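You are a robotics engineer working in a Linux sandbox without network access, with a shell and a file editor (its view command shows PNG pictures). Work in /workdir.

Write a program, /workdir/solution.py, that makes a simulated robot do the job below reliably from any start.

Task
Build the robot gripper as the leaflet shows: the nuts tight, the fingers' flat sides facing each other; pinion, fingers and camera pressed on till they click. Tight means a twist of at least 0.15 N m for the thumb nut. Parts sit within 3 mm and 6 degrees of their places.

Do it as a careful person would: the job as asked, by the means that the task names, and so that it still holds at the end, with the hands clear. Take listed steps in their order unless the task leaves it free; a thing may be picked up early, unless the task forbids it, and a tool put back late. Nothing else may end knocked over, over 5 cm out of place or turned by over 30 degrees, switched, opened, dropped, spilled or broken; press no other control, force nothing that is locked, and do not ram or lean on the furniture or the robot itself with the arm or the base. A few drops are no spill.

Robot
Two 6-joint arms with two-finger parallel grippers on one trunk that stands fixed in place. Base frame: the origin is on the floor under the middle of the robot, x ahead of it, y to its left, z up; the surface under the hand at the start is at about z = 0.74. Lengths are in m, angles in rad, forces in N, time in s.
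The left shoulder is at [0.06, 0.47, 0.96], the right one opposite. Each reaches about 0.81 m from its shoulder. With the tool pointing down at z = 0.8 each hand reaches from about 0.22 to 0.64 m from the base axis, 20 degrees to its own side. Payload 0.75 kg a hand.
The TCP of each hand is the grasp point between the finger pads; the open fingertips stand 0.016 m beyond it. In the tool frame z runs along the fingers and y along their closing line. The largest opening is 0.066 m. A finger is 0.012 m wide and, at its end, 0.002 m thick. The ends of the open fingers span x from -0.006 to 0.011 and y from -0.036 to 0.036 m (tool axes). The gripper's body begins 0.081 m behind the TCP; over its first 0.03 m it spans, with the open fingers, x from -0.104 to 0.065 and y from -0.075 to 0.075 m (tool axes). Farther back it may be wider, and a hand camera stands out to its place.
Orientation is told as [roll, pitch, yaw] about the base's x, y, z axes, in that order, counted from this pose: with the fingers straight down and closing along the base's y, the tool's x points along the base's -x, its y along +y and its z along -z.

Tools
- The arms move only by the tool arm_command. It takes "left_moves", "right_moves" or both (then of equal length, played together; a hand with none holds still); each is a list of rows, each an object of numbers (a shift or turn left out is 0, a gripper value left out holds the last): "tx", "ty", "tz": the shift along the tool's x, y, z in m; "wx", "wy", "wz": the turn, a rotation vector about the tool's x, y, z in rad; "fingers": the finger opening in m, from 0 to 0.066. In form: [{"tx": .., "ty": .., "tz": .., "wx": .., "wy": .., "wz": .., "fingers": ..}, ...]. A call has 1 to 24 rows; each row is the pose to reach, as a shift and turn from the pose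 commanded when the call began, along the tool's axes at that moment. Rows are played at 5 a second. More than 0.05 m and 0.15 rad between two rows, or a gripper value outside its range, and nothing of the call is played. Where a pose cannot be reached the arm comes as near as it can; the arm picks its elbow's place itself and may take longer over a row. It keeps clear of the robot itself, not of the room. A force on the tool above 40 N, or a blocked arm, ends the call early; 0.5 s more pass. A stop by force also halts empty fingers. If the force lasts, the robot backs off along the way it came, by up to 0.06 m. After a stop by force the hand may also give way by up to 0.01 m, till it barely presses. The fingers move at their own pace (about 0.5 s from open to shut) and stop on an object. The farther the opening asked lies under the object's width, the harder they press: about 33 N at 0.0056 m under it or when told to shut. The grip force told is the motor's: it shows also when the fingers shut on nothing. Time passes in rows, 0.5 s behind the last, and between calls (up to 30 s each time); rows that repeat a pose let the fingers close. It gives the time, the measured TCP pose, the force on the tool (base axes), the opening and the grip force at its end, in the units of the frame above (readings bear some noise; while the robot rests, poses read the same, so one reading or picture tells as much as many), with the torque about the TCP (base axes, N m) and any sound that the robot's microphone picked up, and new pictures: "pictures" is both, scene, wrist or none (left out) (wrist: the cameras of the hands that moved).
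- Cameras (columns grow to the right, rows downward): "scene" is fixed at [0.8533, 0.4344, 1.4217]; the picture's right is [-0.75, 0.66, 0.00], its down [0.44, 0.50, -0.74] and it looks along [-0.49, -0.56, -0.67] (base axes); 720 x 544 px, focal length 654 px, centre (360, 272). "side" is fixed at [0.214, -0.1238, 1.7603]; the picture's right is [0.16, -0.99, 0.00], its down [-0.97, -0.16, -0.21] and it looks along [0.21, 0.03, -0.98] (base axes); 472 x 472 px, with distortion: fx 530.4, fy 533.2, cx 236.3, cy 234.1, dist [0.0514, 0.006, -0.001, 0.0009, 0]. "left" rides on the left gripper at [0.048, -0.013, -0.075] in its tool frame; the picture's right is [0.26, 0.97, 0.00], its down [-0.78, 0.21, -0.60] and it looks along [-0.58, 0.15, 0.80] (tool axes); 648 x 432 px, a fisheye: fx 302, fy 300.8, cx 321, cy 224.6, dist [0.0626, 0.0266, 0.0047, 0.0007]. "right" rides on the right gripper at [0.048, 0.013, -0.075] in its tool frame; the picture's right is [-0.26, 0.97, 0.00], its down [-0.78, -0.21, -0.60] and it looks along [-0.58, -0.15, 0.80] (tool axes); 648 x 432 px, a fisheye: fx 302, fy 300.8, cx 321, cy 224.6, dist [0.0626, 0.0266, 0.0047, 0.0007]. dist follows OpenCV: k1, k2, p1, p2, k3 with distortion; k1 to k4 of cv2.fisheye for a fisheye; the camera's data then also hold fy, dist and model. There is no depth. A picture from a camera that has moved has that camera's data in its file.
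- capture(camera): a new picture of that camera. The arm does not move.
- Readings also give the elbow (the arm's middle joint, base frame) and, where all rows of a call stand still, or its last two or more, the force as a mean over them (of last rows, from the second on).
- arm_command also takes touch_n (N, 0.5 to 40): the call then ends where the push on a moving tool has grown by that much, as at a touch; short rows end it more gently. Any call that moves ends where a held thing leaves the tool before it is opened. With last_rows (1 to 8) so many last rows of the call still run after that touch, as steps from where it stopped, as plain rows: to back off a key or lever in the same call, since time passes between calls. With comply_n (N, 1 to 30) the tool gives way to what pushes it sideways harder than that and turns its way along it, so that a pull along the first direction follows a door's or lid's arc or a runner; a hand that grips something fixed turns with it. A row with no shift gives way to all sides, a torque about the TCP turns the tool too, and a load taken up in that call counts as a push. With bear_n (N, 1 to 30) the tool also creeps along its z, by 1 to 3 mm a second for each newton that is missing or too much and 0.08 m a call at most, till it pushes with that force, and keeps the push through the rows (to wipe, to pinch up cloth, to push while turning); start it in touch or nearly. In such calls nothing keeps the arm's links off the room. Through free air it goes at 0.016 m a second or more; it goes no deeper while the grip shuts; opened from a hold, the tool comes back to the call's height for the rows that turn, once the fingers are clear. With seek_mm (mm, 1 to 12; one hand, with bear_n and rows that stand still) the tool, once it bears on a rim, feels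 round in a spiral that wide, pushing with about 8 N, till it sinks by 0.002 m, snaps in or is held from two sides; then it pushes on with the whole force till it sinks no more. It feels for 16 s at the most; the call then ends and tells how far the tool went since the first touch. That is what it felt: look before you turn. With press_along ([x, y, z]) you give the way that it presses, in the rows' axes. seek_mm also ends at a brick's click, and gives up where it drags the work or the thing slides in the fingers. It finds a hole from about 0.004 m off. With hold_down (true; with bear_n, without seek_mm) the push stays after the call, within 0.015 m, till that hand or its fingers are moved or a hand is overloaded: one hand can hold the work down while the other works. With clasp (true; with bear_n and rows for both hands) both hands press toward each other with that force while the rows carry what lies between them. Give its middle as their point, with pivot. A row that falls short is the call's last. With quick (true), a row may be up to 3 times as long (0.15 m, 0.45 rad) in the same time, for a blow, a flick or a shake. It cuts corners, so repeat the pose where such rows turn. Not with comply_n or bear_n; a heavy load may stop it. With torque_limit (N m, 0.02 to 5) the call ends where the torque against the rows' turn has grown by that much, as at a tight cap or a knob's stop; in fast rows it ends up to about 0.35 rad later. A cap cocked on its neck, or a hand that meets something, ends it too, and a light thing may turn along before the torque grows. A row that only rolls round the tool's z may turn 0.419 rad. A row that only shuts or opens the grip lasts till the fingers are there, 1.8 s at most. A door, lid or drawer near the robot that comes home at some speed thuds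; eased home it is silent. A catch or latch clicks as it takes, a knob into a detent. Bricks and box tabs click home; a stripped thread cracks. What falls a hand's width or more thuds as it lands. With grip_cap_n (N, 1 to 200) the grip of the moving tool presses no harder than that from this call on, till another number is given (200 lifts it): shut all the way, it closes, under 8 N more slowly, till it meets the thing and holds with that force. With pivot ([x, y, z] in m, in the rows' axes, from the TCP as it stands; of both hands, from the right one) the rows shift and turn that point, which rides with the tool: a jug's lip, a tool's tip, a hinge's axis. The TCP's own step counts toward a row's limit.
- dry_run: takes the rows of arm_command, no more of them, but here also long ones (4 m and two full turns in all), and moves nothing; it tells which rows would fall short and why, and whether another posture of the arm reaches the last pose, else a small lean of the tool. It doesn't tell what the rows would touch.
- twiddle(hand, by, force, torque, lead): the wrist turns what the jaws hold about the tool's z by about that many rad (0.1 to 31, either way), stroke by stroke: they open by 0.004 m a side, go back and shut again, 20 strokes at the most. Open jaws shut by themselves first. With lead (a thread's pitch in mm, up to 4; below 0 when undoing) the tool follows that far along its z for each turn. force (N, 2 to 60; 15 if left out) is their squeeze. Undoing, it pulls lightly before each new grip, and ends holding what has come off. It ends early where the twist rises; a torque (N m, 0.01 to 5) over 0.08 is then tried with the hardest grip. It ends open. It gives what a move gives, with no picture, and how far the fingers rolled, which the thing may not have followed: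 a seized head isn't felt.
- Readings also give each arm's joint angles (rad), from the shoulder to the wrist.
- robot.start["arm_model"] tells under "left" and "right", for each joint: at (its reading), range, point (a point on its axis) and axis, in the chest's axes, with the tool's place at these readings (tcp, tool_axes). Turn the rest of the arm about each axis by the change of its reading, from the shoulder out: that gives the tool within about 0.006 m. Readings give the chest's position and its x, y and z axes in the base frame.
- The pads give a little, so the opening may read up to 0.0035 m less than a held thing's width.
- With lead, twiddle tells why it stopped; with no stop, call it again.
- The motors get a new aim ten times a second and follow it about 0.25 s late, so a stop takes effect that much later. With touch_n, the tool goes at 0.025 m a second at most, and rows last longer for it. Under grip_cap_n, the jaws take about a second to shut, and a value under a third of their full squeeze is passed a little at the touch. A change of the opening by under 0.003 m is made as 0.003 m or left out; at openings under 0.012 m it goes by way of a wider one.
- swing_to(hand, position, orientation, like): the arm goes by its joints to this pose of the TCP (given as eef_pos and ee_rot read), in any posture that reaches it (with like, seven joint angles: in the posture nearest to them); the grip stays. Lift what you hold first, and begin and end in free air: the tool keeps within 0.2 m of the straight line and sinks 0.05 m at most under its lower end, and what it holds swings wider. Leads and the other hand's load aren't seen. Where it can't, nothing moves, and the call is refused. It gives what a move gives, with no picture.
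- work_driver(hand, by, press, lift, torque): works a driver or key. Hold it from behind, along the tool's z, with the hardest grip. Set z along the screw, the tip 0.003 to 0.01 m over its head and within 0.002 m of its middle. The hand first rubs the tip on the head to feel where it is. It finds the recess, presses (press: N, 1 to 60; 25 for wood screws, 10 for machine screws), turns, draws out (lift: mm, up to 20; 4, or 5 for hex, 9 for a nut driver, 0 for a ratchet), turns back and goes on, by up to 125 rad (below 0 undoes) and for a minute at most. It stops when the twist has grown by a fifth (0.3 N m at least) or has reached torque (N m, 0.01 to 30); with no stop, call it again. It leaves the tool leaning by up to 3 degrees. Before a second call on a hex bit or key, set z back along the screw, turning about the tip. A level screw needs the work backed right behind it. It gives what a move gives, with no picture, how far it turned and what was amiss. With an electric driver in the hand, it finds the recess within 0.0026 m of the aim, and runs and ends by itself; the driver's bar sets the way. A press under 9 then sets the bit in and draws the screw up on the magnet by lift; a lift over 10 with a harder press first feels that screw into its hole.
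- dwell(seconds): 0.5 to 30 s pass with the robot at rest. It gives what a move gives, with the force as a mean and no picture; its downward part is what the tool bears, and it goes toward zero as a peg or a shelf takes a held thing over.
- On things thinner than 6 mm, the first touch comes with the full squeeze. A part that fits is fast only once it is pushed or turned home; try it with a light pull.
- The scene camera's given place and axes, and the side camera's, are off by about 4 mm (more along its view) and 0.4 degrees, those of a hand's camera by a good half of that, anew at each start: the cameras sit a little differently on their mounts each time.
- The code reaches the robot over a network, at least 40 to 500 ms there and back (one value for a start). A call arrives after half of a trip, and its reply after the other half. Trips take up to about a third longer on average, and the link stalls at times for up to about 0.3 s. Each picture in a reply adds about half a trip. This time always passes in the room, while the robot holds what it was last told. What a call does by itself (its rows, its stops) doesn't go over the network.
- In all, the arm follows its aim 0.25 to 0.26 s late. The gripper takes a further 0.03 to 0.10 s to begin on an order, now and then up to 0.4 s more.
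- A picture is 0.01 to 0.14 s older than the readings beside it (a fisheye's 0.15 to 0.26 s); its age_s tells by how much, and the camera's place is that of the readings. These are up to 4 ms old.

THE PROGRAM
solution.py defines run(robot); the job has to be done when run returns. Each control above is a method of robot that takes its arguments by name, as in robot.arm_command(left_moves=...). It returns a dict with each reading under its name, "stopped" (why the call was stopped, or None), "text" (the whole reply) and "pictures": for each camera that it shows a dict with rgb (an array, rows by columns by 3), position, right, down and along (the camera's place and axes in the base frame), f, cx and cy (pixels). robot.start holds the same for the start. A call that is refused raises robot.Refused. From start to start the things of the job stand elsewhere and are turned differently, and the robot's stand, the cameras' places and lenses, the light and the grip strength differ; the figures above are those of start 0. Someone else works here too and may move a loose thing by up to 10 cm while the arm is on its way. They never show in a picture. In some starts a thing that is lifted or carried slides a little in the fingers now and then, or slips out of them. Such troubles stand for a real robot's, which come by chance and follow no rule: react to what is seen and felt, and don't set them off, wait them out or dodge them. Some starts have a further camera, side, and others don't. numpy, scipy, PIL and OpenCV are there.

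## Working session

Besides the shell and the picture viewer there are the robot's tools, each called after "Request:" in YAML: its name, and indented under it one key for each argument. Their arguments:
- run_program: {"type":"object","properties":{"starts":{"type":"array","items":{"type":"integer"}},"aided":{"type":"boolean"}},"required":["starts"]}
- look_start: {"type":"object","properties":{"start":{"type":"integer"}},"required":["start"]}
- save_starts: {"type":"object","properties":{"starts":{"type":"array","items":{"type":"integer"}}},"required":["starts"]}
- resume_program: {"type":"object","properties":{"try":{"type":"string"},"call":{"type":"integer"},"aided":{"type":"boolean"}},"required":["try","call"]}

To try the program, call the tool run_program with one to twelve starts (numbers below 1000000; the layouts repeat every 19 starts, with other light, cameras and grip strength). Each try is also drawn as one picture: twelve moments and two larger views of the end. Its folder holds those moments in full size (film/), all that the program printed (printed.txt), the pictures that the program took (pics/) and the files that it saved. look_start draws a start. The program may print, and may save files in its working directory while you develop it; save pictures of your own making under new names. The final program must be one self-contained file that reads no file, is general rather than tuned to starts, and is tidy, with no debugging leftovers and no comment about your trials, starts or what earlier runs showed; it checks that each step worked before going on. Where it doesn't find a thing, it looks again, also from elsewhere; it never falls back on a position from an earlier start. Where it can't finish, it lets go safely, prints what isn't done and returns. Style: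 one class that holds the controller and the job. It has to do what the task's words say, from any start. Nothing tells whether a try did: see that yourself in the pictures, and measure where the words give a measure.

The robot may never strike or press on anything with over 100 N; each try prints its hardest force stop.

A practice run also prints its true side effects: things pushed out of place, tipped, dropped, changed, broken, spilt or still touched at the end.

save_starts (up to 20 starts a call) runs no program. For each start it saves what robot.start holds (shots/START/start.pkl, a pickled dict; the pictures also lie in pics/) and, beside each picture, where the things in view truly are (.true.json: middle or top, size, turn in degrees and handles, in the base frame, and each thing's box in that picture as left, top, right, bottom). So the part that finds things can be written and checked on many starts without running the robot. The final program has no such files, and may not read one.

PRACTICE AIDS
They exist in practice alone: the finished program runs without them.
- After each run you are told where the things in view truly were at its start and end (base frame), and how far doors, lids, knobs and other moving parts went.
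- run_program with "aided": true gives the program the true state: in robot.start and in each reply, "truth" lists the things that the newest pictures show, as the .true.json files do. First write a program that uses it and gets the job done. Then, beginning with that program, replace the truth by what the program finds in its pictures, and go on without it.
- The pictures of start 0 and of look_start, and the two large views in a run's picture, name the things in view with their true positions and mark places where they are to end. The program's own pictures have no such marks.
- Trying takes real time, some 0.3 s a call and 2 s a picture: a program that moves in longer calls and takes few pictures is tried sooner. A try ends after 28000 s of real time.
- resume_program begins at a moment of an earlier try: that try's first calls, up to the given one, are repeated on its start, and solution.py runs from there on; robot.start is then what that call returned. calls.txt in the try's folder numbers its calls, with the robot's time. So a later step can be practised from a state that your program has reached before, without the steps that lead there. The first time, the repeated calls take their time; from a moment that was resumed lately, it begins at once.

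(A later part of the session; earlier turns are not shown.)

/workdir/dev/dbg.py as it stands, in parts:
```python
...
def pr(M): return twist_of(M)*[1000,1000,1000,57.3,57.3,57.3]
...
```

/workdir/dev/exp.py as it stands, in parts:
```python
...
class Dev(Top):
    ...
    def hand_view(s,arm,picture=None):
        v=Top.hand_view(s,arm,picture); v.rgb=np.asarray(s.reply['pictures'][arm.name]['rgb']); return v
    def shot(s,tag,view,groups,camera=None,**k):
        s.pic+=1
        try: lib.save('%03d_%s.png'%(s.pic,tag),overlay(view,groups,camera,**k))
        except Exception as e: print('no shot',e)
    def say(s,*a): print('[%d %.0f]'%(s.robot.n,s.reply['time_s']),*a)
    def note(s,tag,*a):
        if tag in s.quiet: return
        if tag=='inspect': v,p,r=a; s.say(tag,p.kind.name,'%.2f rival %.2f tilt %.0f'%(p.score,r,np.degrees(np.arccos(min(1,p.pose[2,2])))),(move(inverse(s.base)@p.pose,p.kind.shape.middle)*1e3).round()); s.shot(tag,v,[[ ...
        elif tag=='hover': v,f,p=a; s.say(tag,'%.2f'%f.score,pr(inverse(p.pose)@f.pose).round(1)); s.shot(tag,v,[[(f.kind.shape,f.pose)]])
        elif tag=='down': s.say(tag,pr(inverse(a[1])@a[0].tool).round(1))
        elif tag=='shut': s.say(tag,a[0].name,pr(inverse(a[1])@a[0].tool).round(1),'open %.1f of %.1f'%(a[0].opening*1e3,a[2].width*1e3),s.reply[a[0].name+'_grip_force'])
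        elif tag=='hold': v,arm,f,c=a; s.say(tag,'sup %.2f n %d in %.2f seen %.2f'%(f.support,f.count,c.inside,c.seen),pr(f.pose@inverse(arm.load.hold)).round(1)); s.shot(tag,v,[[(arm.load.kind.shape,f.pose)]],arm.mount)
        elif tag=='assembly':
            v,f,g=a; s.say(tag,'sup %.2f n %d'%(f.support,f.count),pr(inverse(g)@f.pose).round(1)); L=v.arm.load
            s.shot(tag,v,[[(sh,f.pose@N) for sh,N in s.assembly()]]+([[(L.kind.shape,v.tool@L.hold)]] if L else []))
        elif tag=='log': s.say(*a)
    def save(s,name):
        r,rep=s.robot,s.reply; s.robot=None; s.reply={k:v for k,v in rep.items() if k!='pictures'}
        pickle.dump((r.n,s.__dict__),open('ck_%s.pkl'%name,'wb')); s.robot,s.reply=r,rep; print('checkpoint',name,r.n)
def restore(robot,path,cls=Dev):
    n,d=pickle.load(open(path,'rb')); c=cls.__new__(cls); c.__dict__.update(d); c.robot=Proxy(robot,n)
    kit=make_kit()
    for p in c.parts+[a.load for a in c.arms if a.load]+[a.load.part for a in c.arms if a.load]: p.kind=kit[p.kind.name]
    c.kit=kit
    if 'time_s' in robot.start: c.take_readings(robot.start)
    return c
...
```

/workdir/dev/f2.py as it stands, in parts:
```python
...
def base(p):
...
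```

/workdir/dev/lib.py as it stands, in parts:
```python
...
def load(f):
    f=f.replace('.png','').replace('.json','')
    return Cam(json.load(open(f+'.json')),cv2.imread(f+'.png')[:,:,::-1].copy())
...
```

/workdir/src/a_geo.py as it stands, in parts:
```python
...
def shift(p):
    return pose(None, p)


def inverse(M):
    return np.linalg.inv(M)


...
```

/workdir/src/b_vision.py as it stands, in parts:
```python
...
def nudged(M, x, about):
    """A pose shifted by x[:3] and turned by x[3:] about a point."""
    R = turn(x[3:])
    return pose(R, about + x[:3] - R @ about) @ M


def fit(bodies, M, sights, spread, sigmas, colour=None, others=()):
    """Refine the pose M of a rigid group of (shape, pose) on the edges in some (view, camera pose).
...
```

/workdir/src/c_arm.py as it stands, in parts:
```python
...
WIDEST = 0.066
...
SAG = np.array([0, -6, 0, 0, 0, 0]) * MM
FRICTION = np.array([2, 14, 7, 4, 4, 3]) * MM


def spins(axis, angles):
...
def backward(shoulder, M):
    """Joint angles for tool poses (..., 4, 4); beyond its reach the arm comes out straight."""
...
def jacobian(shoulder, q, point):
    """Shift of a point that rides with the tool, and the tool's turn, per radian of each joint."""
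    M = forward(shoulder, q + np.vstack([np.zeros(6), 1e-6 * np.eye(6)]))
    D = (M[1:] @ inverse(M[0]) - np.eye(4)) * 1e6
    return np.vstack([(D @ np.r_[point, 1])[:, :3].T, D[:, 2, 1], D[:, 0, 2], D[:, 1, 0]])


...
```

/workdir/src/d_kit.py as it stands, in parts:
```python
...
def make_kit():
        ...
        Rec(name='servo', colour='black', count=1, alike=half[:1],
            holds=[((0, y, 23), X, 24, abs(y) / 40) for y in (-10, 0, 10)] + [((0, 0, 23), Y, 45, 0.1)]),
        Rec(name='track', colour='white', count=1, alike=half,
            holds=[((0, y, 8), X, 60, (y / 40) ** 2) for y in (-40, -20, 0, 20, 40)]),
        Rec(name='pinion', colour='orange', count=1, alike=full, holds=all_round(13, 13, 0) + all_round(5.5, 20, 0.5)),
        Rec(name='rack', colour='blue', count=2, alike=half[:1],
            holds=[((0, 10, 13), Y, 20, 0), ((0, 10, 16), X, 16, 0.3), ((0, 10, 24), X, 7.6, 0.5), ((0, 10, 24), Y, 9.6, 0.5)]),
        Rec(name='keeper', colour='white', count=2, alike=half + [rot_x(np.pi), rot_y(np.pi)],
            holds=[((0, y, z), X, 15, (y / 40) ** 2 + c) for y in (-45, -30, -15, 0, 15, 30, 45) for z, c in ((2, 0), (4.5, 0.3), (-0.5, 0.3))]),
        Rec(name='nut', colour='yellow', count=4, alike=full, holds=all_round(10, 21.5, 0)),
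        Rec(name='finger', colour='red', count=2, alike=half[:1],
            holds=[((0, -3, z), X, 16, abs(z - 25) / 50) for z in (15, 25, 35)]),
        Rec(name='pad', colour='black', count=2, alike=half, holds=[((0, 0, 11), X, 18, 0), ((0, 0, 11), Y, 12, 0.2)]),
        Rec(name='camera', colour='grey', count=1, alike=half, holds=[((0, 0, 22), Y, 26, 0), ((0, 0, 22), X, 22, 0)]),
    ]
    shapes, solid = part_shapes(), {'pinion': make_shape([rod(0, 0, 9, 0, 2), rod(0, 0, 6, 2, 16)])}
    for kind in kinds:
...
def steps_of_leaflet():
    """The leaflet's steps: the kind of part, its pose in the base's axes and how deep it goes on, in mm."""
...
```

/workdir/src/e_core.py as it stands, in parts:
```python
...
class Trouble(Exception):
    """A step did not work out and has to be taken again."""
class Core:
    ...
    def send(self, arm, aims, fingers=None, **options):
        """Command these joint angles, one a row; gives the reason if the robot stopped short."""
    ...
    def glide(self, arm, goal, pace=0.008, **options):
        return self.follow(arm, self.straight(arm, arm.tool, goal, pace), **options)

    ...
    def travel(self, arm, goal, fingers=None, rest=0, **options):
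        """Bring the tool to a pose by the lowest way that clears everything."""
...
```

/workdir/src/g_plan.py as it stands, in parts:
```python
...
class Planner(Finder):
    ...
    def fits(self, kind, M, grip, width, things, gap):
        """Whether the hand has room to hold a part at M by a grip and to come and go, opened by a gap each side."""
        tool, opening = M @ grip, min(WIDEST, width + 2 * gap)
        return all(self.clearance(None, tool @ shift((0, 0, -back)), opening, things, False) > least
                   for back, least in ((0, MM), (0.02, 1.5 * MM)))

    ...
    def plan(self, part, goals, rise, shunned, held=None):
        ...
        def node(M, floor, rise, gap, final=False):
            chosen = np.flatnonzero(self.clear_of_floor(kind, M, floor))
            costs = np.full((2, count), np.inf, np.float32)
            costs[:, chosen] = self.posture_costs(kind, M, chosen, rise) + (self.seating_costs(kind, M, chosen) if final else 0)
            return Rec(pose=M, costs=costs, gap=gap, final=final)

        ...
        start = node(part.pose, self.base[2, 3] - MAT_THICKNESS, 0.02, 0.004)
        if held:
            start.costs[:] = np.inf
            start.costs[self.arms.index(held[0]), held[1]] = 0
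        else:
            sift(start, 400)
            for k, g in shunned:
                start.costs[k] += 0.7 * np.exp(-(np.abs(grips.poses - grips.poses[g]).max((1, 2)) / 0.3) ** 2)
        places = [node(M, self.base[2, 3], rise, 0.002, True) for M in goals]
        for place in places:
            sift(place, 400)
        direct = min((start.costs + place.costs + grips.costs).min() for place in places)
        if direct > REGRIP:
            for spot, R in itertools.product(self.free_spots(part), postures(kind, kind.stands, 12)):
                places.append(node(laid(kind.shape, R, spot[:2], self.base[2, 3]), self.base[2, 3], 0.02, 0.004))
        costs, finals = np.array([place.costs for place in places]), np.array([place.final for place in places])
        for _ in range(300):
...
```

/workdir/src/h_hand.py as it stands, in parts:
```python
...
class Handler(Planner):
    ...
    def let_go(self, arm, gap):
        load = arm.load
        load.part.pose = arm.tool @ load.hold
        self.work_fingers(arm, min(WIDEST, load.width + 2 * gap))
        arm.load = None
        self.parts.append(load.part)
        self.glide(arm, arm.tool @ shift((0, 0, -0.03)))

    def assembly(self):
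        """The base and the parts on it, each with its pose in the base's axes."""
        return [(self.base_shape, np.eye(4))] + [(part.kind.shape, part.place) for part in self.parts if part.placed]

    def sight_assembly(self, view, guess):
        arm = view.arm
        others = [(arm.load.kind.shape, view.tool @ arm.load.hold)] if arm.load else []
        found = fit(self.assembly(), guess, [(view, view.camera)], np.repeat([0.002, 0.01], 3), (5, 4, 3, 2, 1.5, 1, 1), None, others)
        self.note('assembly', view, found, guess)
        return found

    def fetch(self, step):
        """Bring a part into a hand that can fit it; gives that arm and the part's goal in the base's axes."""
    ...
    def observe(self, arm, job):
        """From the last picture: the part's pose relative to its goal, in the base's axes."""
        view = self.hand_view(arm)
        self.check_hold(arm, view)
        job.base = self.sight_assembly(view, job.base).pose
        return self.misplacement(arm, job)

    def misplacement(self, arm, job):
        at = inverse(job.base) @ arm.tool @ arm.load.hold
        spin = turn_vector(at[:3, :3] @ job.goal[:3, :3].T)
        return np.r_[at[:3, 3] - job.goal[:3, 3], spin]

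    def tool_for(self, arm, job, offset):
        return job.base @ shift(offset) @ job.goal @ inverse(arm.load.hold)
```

```bash
cd /workdir; python - <<'E'
s=open('src/c_arm.py').read()
s=s.replace("FRICTION = np.array([2, 14, 7, 4, 4, 3]) * MM\n","FRICTION = np.array([2, 14, 7, 4, 4, 3]) * MM\nSTIFFNESS = np.array([50, 265, 227, 78, 40, 10.0])\n")
open('src/c_arm.py','w').write(s)
s=open('src/d_kit.py').read()
s=s.replace("for y in (-45, -30, -15, 0, 15, 30, 45) for z, c in ((2, 0), (4.5, 0.3), (-0.5, 0.3))]","for y in (-48, -15, 0, 15, 48) for z, c in ((4.5, 0), (-0.5, 0), (5.5, 0.3), (-1.5, 0.3))]")
open('src/d_kit.py','w').write(s)
s=open('src/g_plan.py').read()
s=s.replace("node(M, self.base[2, 3], rise, 0.002, True)","node(M, self.base[2, 3], rise, 0.001, True)")
s=s.replace("for back, least in ((0, MM), (0.02, 1.5 * MM)))","for back, least in ((0, 0.25 * gap), (0.02, 1.5 * MM)))")
open('src/g_plan.py','w').write(s)
E
cat > src/i_fit.py <<'E'
from h_hand import *


class Fitter(Handler):

    # ------------------------------------------------------------ fitting a part

    def joints_for(self, arm, job, height):
        M = nudged(shift((0, 0, height)) @ job.goal, job.bias, job.goal[:3, 3] + UP * height)
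        return backward(arm.shoulder, job.base @ M @ inverse(arm.load.hold))

    def push(self, arm, force, point, torque=(0, 0, 0)):
        """The lead of the joints that makes the hand press with a force at a point."""
        return jacobian(arm.shoulder, arm.q, point).T @ np.r_[force, torque] / STIFFNESS

    def land(self, arm, job, high, low):
        """Hop to one height over the goal and come down to another, each joint always from the same side."""
        top, end = self.joints_for(arm, job, high), self.joints_for(arm, job, low)
        side = np.array([1, 0, 0, 1, 0, 1])
        friction = FRICTION * np.where(side, 1, np.sign(end - top))
        n = int((high - low) / 0.002) + 1
        rise = backward(arm.shoulder, shift((0, 0, max(0, high - self.misplacement(arm, job)[2]))) @ arm.tool)
        aims = [rise + SAG - friction * (1 - side)] * 2 + [top + SAG - friction * (1 - side) - 2 * FRICTION * side]
        for k in range(1, n + 1):
            aims.append(top + (end - top) * k / n + SAG + friction - 3 * FRICTION * side * max(0, 1 - k / 3))
        return self.send(arm, aims + aims[-1:], pictures='wrist')

    def engage(self, arm, step, job):
        self.travel(arm, self.tool_for(arm, job, (0, 0, step.depth + 0.012)), rest=1, pictures='wrist')
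        self.observe(arm, job)
        for attempt in range(16):
            low = step.depth + 0.003 if attempt == 0 else max(0, step.depth - 0.004)
            self.land(arm, job, step.depth + 0.01 if attempt == 0 else step.depth + 0.007, low)
            off = self.observe(arm, job)
            self.note('try', step, attempt, off, job, arm)
            if attempt and off[2] < step.depth - 0.002:
                return
            job.bias -= off * (1, 1, attempt == 0, 1, 1, 1) * max(0.35, 0.8 / (1 + attempt / 2))
        raise Trouble(f'the {step.name} does not go on')

    def press_home(self, arm, step, job, force):
        height = self.misplacement(arm, job)[2]
        top, end = self.joints_for(arm, job, height), self.joints_for(arm, job, 0)
        lag, lead = self.lag(arm), SAG + FRICTION * np.sign(end - top) * (0, 1, 1, 0, 0, 0)
        n = int(max(height, 0) / 0.002) + 2
        aims = [top + (end - top) * k / n + lead for k in range(1, n + 1)]
        point = (arm.tool @ arm.load.hold)[:3, 3]
        press = self.push(arm, -UP * force, point)
        aims += [aims[-1] + press * k / 5 for k in (1, 2, 3, 4, 5, 5)]
        self.send(arm, aims, pictures='wrist')
        off = self.observe(arm, job)
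        self.note('home', step, off, arm)
        self.send(arm, [aims[n - 1] + press * 0.1] * 2)
        return off

    def sight_part(self, view, part, base):
        """How far a fitted part is from its place, by a picture."""
        others = [(shape, base @ N) for shape, N in self.assembly() if N is not part.place]
        found = fit([(part.kind.shape, np.eye(4))], base @ part.place, [(view, view.camera)], np.repeat([0.002, 0.03], 3),
                    (5, 4, 3, 2, 1.5, 1, 1), None, others)
        self.note('placed', view, part, found, base)
        return found

    def fit_part(self, step):
        arm, goal = self.fetch(step)
        job, part = Rec(base=self.base, goal=goal, bias=np.zeros(6)), arm.load.part
        self.note('fetched', step, arm, job)
        self.finish_part(step, arm, job)

    def finish_part(self, step, arm, job):
        part = arm.load.part
        self.engage(arm, step, job)
        self.press_home(arm, step, job, 25 if step.name in ('pinion', 'finger', 'camera', 'pad') else 6)
        self.let_go(arm, 0.002 if step.name in ('keeper', 'rack', 'pinion') else 0.004)
        part.placed, part.place, part.pose = True, job.goal, self.base @ job.goal
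        self.glide(arm, shift((0, 0, 0.02)) @ arm.tool, fingers=WIDEST, rest=1, pictures='wrist')
        view = self.hand_view(arm)
        self.sight_part(view, part, self.sight_assembly(view, job.base).pose)
E
python - <<'E'
s=open('/workdir/dev/exp.py').read()
s=s.replace("        elif tag=='log':","""        elif tag=='try': st,i,e,job,arm=a; s.say(tag,i,(e[:2]*1e3).round(1),'z %.1f'%((e[2]-st.depth)*1e3),(e[3:]*57.3).round(1),'F',arm.force,'sup %.2f %.2f'%(arm.load.support,s.last_asm),s.heard())
        elif tag=='home': st,e,arm=a; s.say(tag,(e[:3]*1e3).round(1),(e[3:]*57.3).round(1),'F',arm.force,s.heard())
        elif tag=='placed':
            v,p,f,b=a; s.say(tag,p.kind.name,'sup %.2f n %d'%(f.support,f.count),pr(inverse(b@p.place)@f.pose).round(1)); s.shot(tag,v,[[(sh,b@N) for sh,N in s.assembly()]])
        elif tag=='fetched': s.job=a[2]; s.cur=s.arms.index(a[1]); s.save('held%d'%s.step_no)
        elif tag=='log':""")
s=s.replace("        if tag in s.quiet: return\n","        if tag=='assembly': s.last_asm=a[1].support\n        s.mute=tag in s.quiet\n")
s=s.replace("    def say(s,*a): print('[%d %.0f]'%(s.robot.n,s.reply['time_s']),*a)","""    mute=False
    def say(s,*a):
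        t=' '.join(str(x) for x in ('[%d %.0f]'%(s.robot.n,s.reply['time_s']),*a)); open('log.txt','a').write(t+'\\n')
        if not s.mute: print(t)
        s.mute=False
    def heard(s):
        t=[l for l in s.sounds.split('\\n') if l and not l.startswith(('left','right','chest','time'))]; s.sounds=''; return sorted(set(x[:70] for x in t)) or ''""")
s=s.replace("print('checkpoint',name,r.n)","print('ck',name,r.n)")
s+='''
def go(c,first,last=99):
    import traceback
    for i,st in enumerate(steps_of_leaflet()):
        if first<=i<=last:
            c.step_no=i
            try: c.fit_part(st)
            except Exception as e: print('FAILED',st.name,traceback.format_exc()[-400:] if not isinstance(e,Trouble) else e); return
            c.save('done%d'%i)
'''
open('/workdir/dev/exp.py','w').write(s)
E
cat > solution.py <<'E'
import sys; sys.path.insert(0,'/workdir/dev')
from exp import *
def run(robot):
    c=restore(robot,'/workdir/runs/016_start0/ck_hover.pkl'); job=c.job; arm=c.arms[0]; c.quiet=('hold','assembly','hover','down','inspect'); st=steps_of_leaflet()[0]
    job.bias=np.zeros(6); c.finish_part(st,arm,job); go(c,1,6)
E
```

```text
(no output)
```

Request:
resume_program:
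  try: "016_start0"
  call: 53

```text
start 0: the program ran to its end; ended at 347 s after 72 calls; force stops 0; side effects: none; picture: runs/020_start0/film.png
truly, at the start (base frame, m): servo middle [0.559, -0.009, 0.776], turned 127.0 degrees; rack track middle [0.348, 0.115, 0.758], turned -90.0 degrees; rack middle [0.328, -0.158, 0.763], turned 104.0 degrees; keeper strip middle [0.506, 0.115, 0.764], turned -90.0 degrees; fingertip pad middle [0.375, -0.343, 0.761], turned -147.0 degrees; rack middle [0.359, -0.423, 0.763], turned -11.0 degrees; keeper strip middle [0.552, 0.115, 0.764], turned -90.0 degrees; fingertip pad middle [0.294, -0.239, 0.761], turned -22.0 degrees; pinion middle [0.386, 0.238, 0.758], turned 90.0 degrees; finger middle [0.433, -0.255, 0.782], turned -90.0 degrees; finger middle [0.433, -0.31, 0.782], turned -90.0 degrees; thumb nut middle [0.538, -0.343, 0.758], turned -116.0 degrees; thumb nut middle [0.54, -0.073, 0.758], turned -53.0 degrees; thumb nut middle [0.478, -0.407, 0.758], turned 142.0 degrees; thumb nut middle [0.526, -0.242, 0.758], turned -81.0 degrees; wrist camera middle [0.476, 0.259, 0.771], turned 28.0 degrees
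truly, at the end (base frame, m): rack track middle [0.464, -0.099, 0.8], turned -90.0 degrees; rack middle [0.468, -0.112, 0.811], turned 90.0 degrees; keeper strip middle [0.506, 0.115, 0.764], turned -90.0 degrees; fingertip pad middle [0.375, -0.343, 0.761], turned -147.0 degrees; rack middle [0.459, -0.085, 0.811], turned -90.0 degrees; keeper strip middle [0.552, 0.115, 0.764], turned -90.0 degrees; fingertip pad middle [0.294, -0.239, 0.761], turned -22.0 degrees; pinion middle [0.464, -0.099, 0.809], turned -176.0 degrees; finger middle [0.433, -0.255, 0.782], turned -90.0 degrees; finger middle [0.433, -0.31, 0.782], turned -90.0 degrees; thumb nut middle [0.538, -0.343, 0.758], turned -116.0 degrees; thumb nut middle [0.54, -0.073, 0.758], turned -53.0 degrees; thumb nut middle [0.478, -0.407, 0.758], turned 142.0 degrees; thumb nut middle [0.526, -0.242, 0.758], turned -81.0 degrees; wrist camera middle [0.476, 0.259, 0.771], turned 28.0 degrees; wrist frame middle [0.447, -0.1, 0.784], turned -90.0 degrees
] z -0.1 [-0.1 -0.9 -0.2] F [-0.6 -2.7 23.9] sup 0.80 0.16 
[74 216] try 3 [3.  2.4] z 0.2 [-0.1 -0.6 -0.6] F [-1.7 -3.3 25.9] sup 0.81 0.00 
[75 219] try 4 [-0.7 -0.3] z -17.2 [0.3 0.2 0. ] F [3.1 1.3 9.2] sup 0.80 0.64 
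[76 222] home [0.3 0.7 0.4] [-0.2  0.5 -0.1] F [-6.9 -7.5 28.4] 
[80 228] placed track sup 0.84 n 823 [ 0.   0.1  0.1  0.1 -0.1 -0.1]
ck done1 80
[82 235] plan left True [37, 38]
[85 247] shut left [ 0.   1.6 -1.9 -0.4 -0.3 -0.3] open 11.5 of 13.0 32.9
ck held2 86
[88 256] try 0 [1.3 0.4] z 0.1 [ 0.7  0.3 -0.4] F [-1.9  1.3  4.2] sup 0.56 0.68 
[89 259] try 1 [ 2.7 -1.7] z 0.1 [-0.5 -0.6  0.4] F [ 0.3 -1.2 10.4] sup 0.58 0.68 
[90 262] try 2 [-0.1 -0.3] z -5.4 [-0.3 -0.1  0.1] F [ 0.8 -1.   5.6] sup 0.58 0.63 
[91 265] home [-1.   1.2 -0.7] [-0.9  0.4 -0.1] F [ 12.9 -18.5  30.9] ['heard: snap']
[95 270] placed pinion sup 0.63 n 162 [-0.6 -1.2 -0.5 -0.3 -0.4 -0.2]
ck done2 95
[97 278] plan right True [6, 8]
[100 284] shut right [-2.4  0.3 -1.2 -0.2 -0.3 -0.2] open 19.2 of 20.0 33.2
ck held3 101
[103 291] try 0 [-0.2 -0.1] z 0.1 [-0.   0.2  0.2] F [3.1 2.6 2. ] sup 0.66 0.59 
[104 294] try 1 [2.9 1.2] z -1.2 [ 0.4 -1.2 -0.6] F [-5.1 -4.7 16.5] sup 0.68 0.63 
[105 297] try 2 [0.7 0.2] z -3.3 [ 3.7 -0.5  0.1] F [-3.4 -3.3  3.2] sup 0.63 0.60 
[106 301] home [ 0.9  1.1 -0.8] [ 0.3 -0.5  0.4] F [-3.2 -2.9 23.2] 
[110 307] placed rack sup 0.58 n 239 [ 0.6  1.1 -1.2  0.9 -0.6  0.2]
ck done3 110
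[111 310] plan right True [6, 8]
[114 318] shut right [-2.7 -0.   0.4 -0.2 -0.5 -0.1] open 19.2 of 20.0 33.4
ck held4 115
[117 327] try 0 [-0.8  0.4] z 0.8 [ 0.1 -0.6  0.3] F [2.2 2.1 1.4] sup 0.64 0.60 
[118 330] try 1 [-0.3  2.6] z -5.9 [-4.3 13.2  0.3] F [2.  3.2 2. ] sup 0.53 0.62 
[119 333] home [1.8 4.2 1.6] [ 0.7 -0.7 -0.8] F [-4.7 -3.  20.5] 
[123 339] placed rack sup 0.40 n 230 [-0.3  0.2  0.6 -0.3  1.7 -0.3]
ck done4 123
/workdir/src/h_hand.py:91: RuntimeWarning: invalid value encountered in arccos
  self.note('log', 'plan', plan.arm.name, plan.final, [round(np.degrees(np.arccos(-(M @ plan.grip)[2, 2]))) for M in (part.pose, plan.place)])
FAILED keeper .fetch(step)
                ~~~~~~~~~~^^^^^^
  File "/workdir/src/h_hand.py", line 91, in fetch
    self.note('log', 'plan', plan.arm.name, plan.final, [round(np.degrees(np.arccos(-(M @ plan.grip)[2, 2]))) for M in (part.pose, plan.place)])
                                                         ~~~~~^^^^^^^^^^^^^^^^^^^^^^^^^^^^^^^^^^^^^^^^^^^^^^^
ValueError: cannot convert float NaN to integer
```

```bash
cd /workdir; wc -l src/*.py dev/*.py; cat solution.py
```

```text
   229 src/a_geo.py
   220 src/b_vision.py
   112 src/c_arm.py
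   214 src/d_kit.py
   341 src/e_core.py
   211 src/f_find.py
   115 src/g_plan.py
   110 src/h_hand.py
    78 src/i_fit.py
    40 dev/ba0.py
    21 dev/cal.py
    17 dev/cal2.py
    26 dev/cal3.py
    21 dev/cal4.py
    26 dev/col1.py
    27 dev/col2.py
    11 dev/crops.py
    48 dev/dbg.py
    55 dev/dims.py
    67 dev/exp.py
    18 dev/f1.py
    20 dev/f2.py
    29 dev/f3.py
    21 dev/f4.py
    26 dev/fg0.py
    25 dev/fg1.py
    55 dev/fg2.py
    16 dev/fg3.py
    10 dev/fx.py
   288 dev/geo.py
    24 dev/id1.py
    16 dev/lf.py
   150 dev/lib.py
    37 dev/parts.py
    15 dev/plot.py
    15 dev/sheet.py
    29 dev/t_close.py
    28 dev/t_dim.py
    12 dev/t_hold.py
    19 dev/t_mount.py
    33 dev/t_plan.py
    10 dev/t_show.py
    20 dev/t_stock.py
    13 dev/t_z.py
    20 dev/top.py
  2938 total
import sys; sys.path.insert(0,'/workdir/dev')
from exp import *
def run(robot):
    c=restore(robot,'/workdir/runs/016_start0/ck_hover.pkl'); job=c.job; arm=c.arms[0]; c.quiet=('hold','assembly','hover','down','inspect'); st=steps_of_leaflet()[0]
    job.bias=np.zeros(6); c.finish_part(st,arm,job); go(c,1,6)
```

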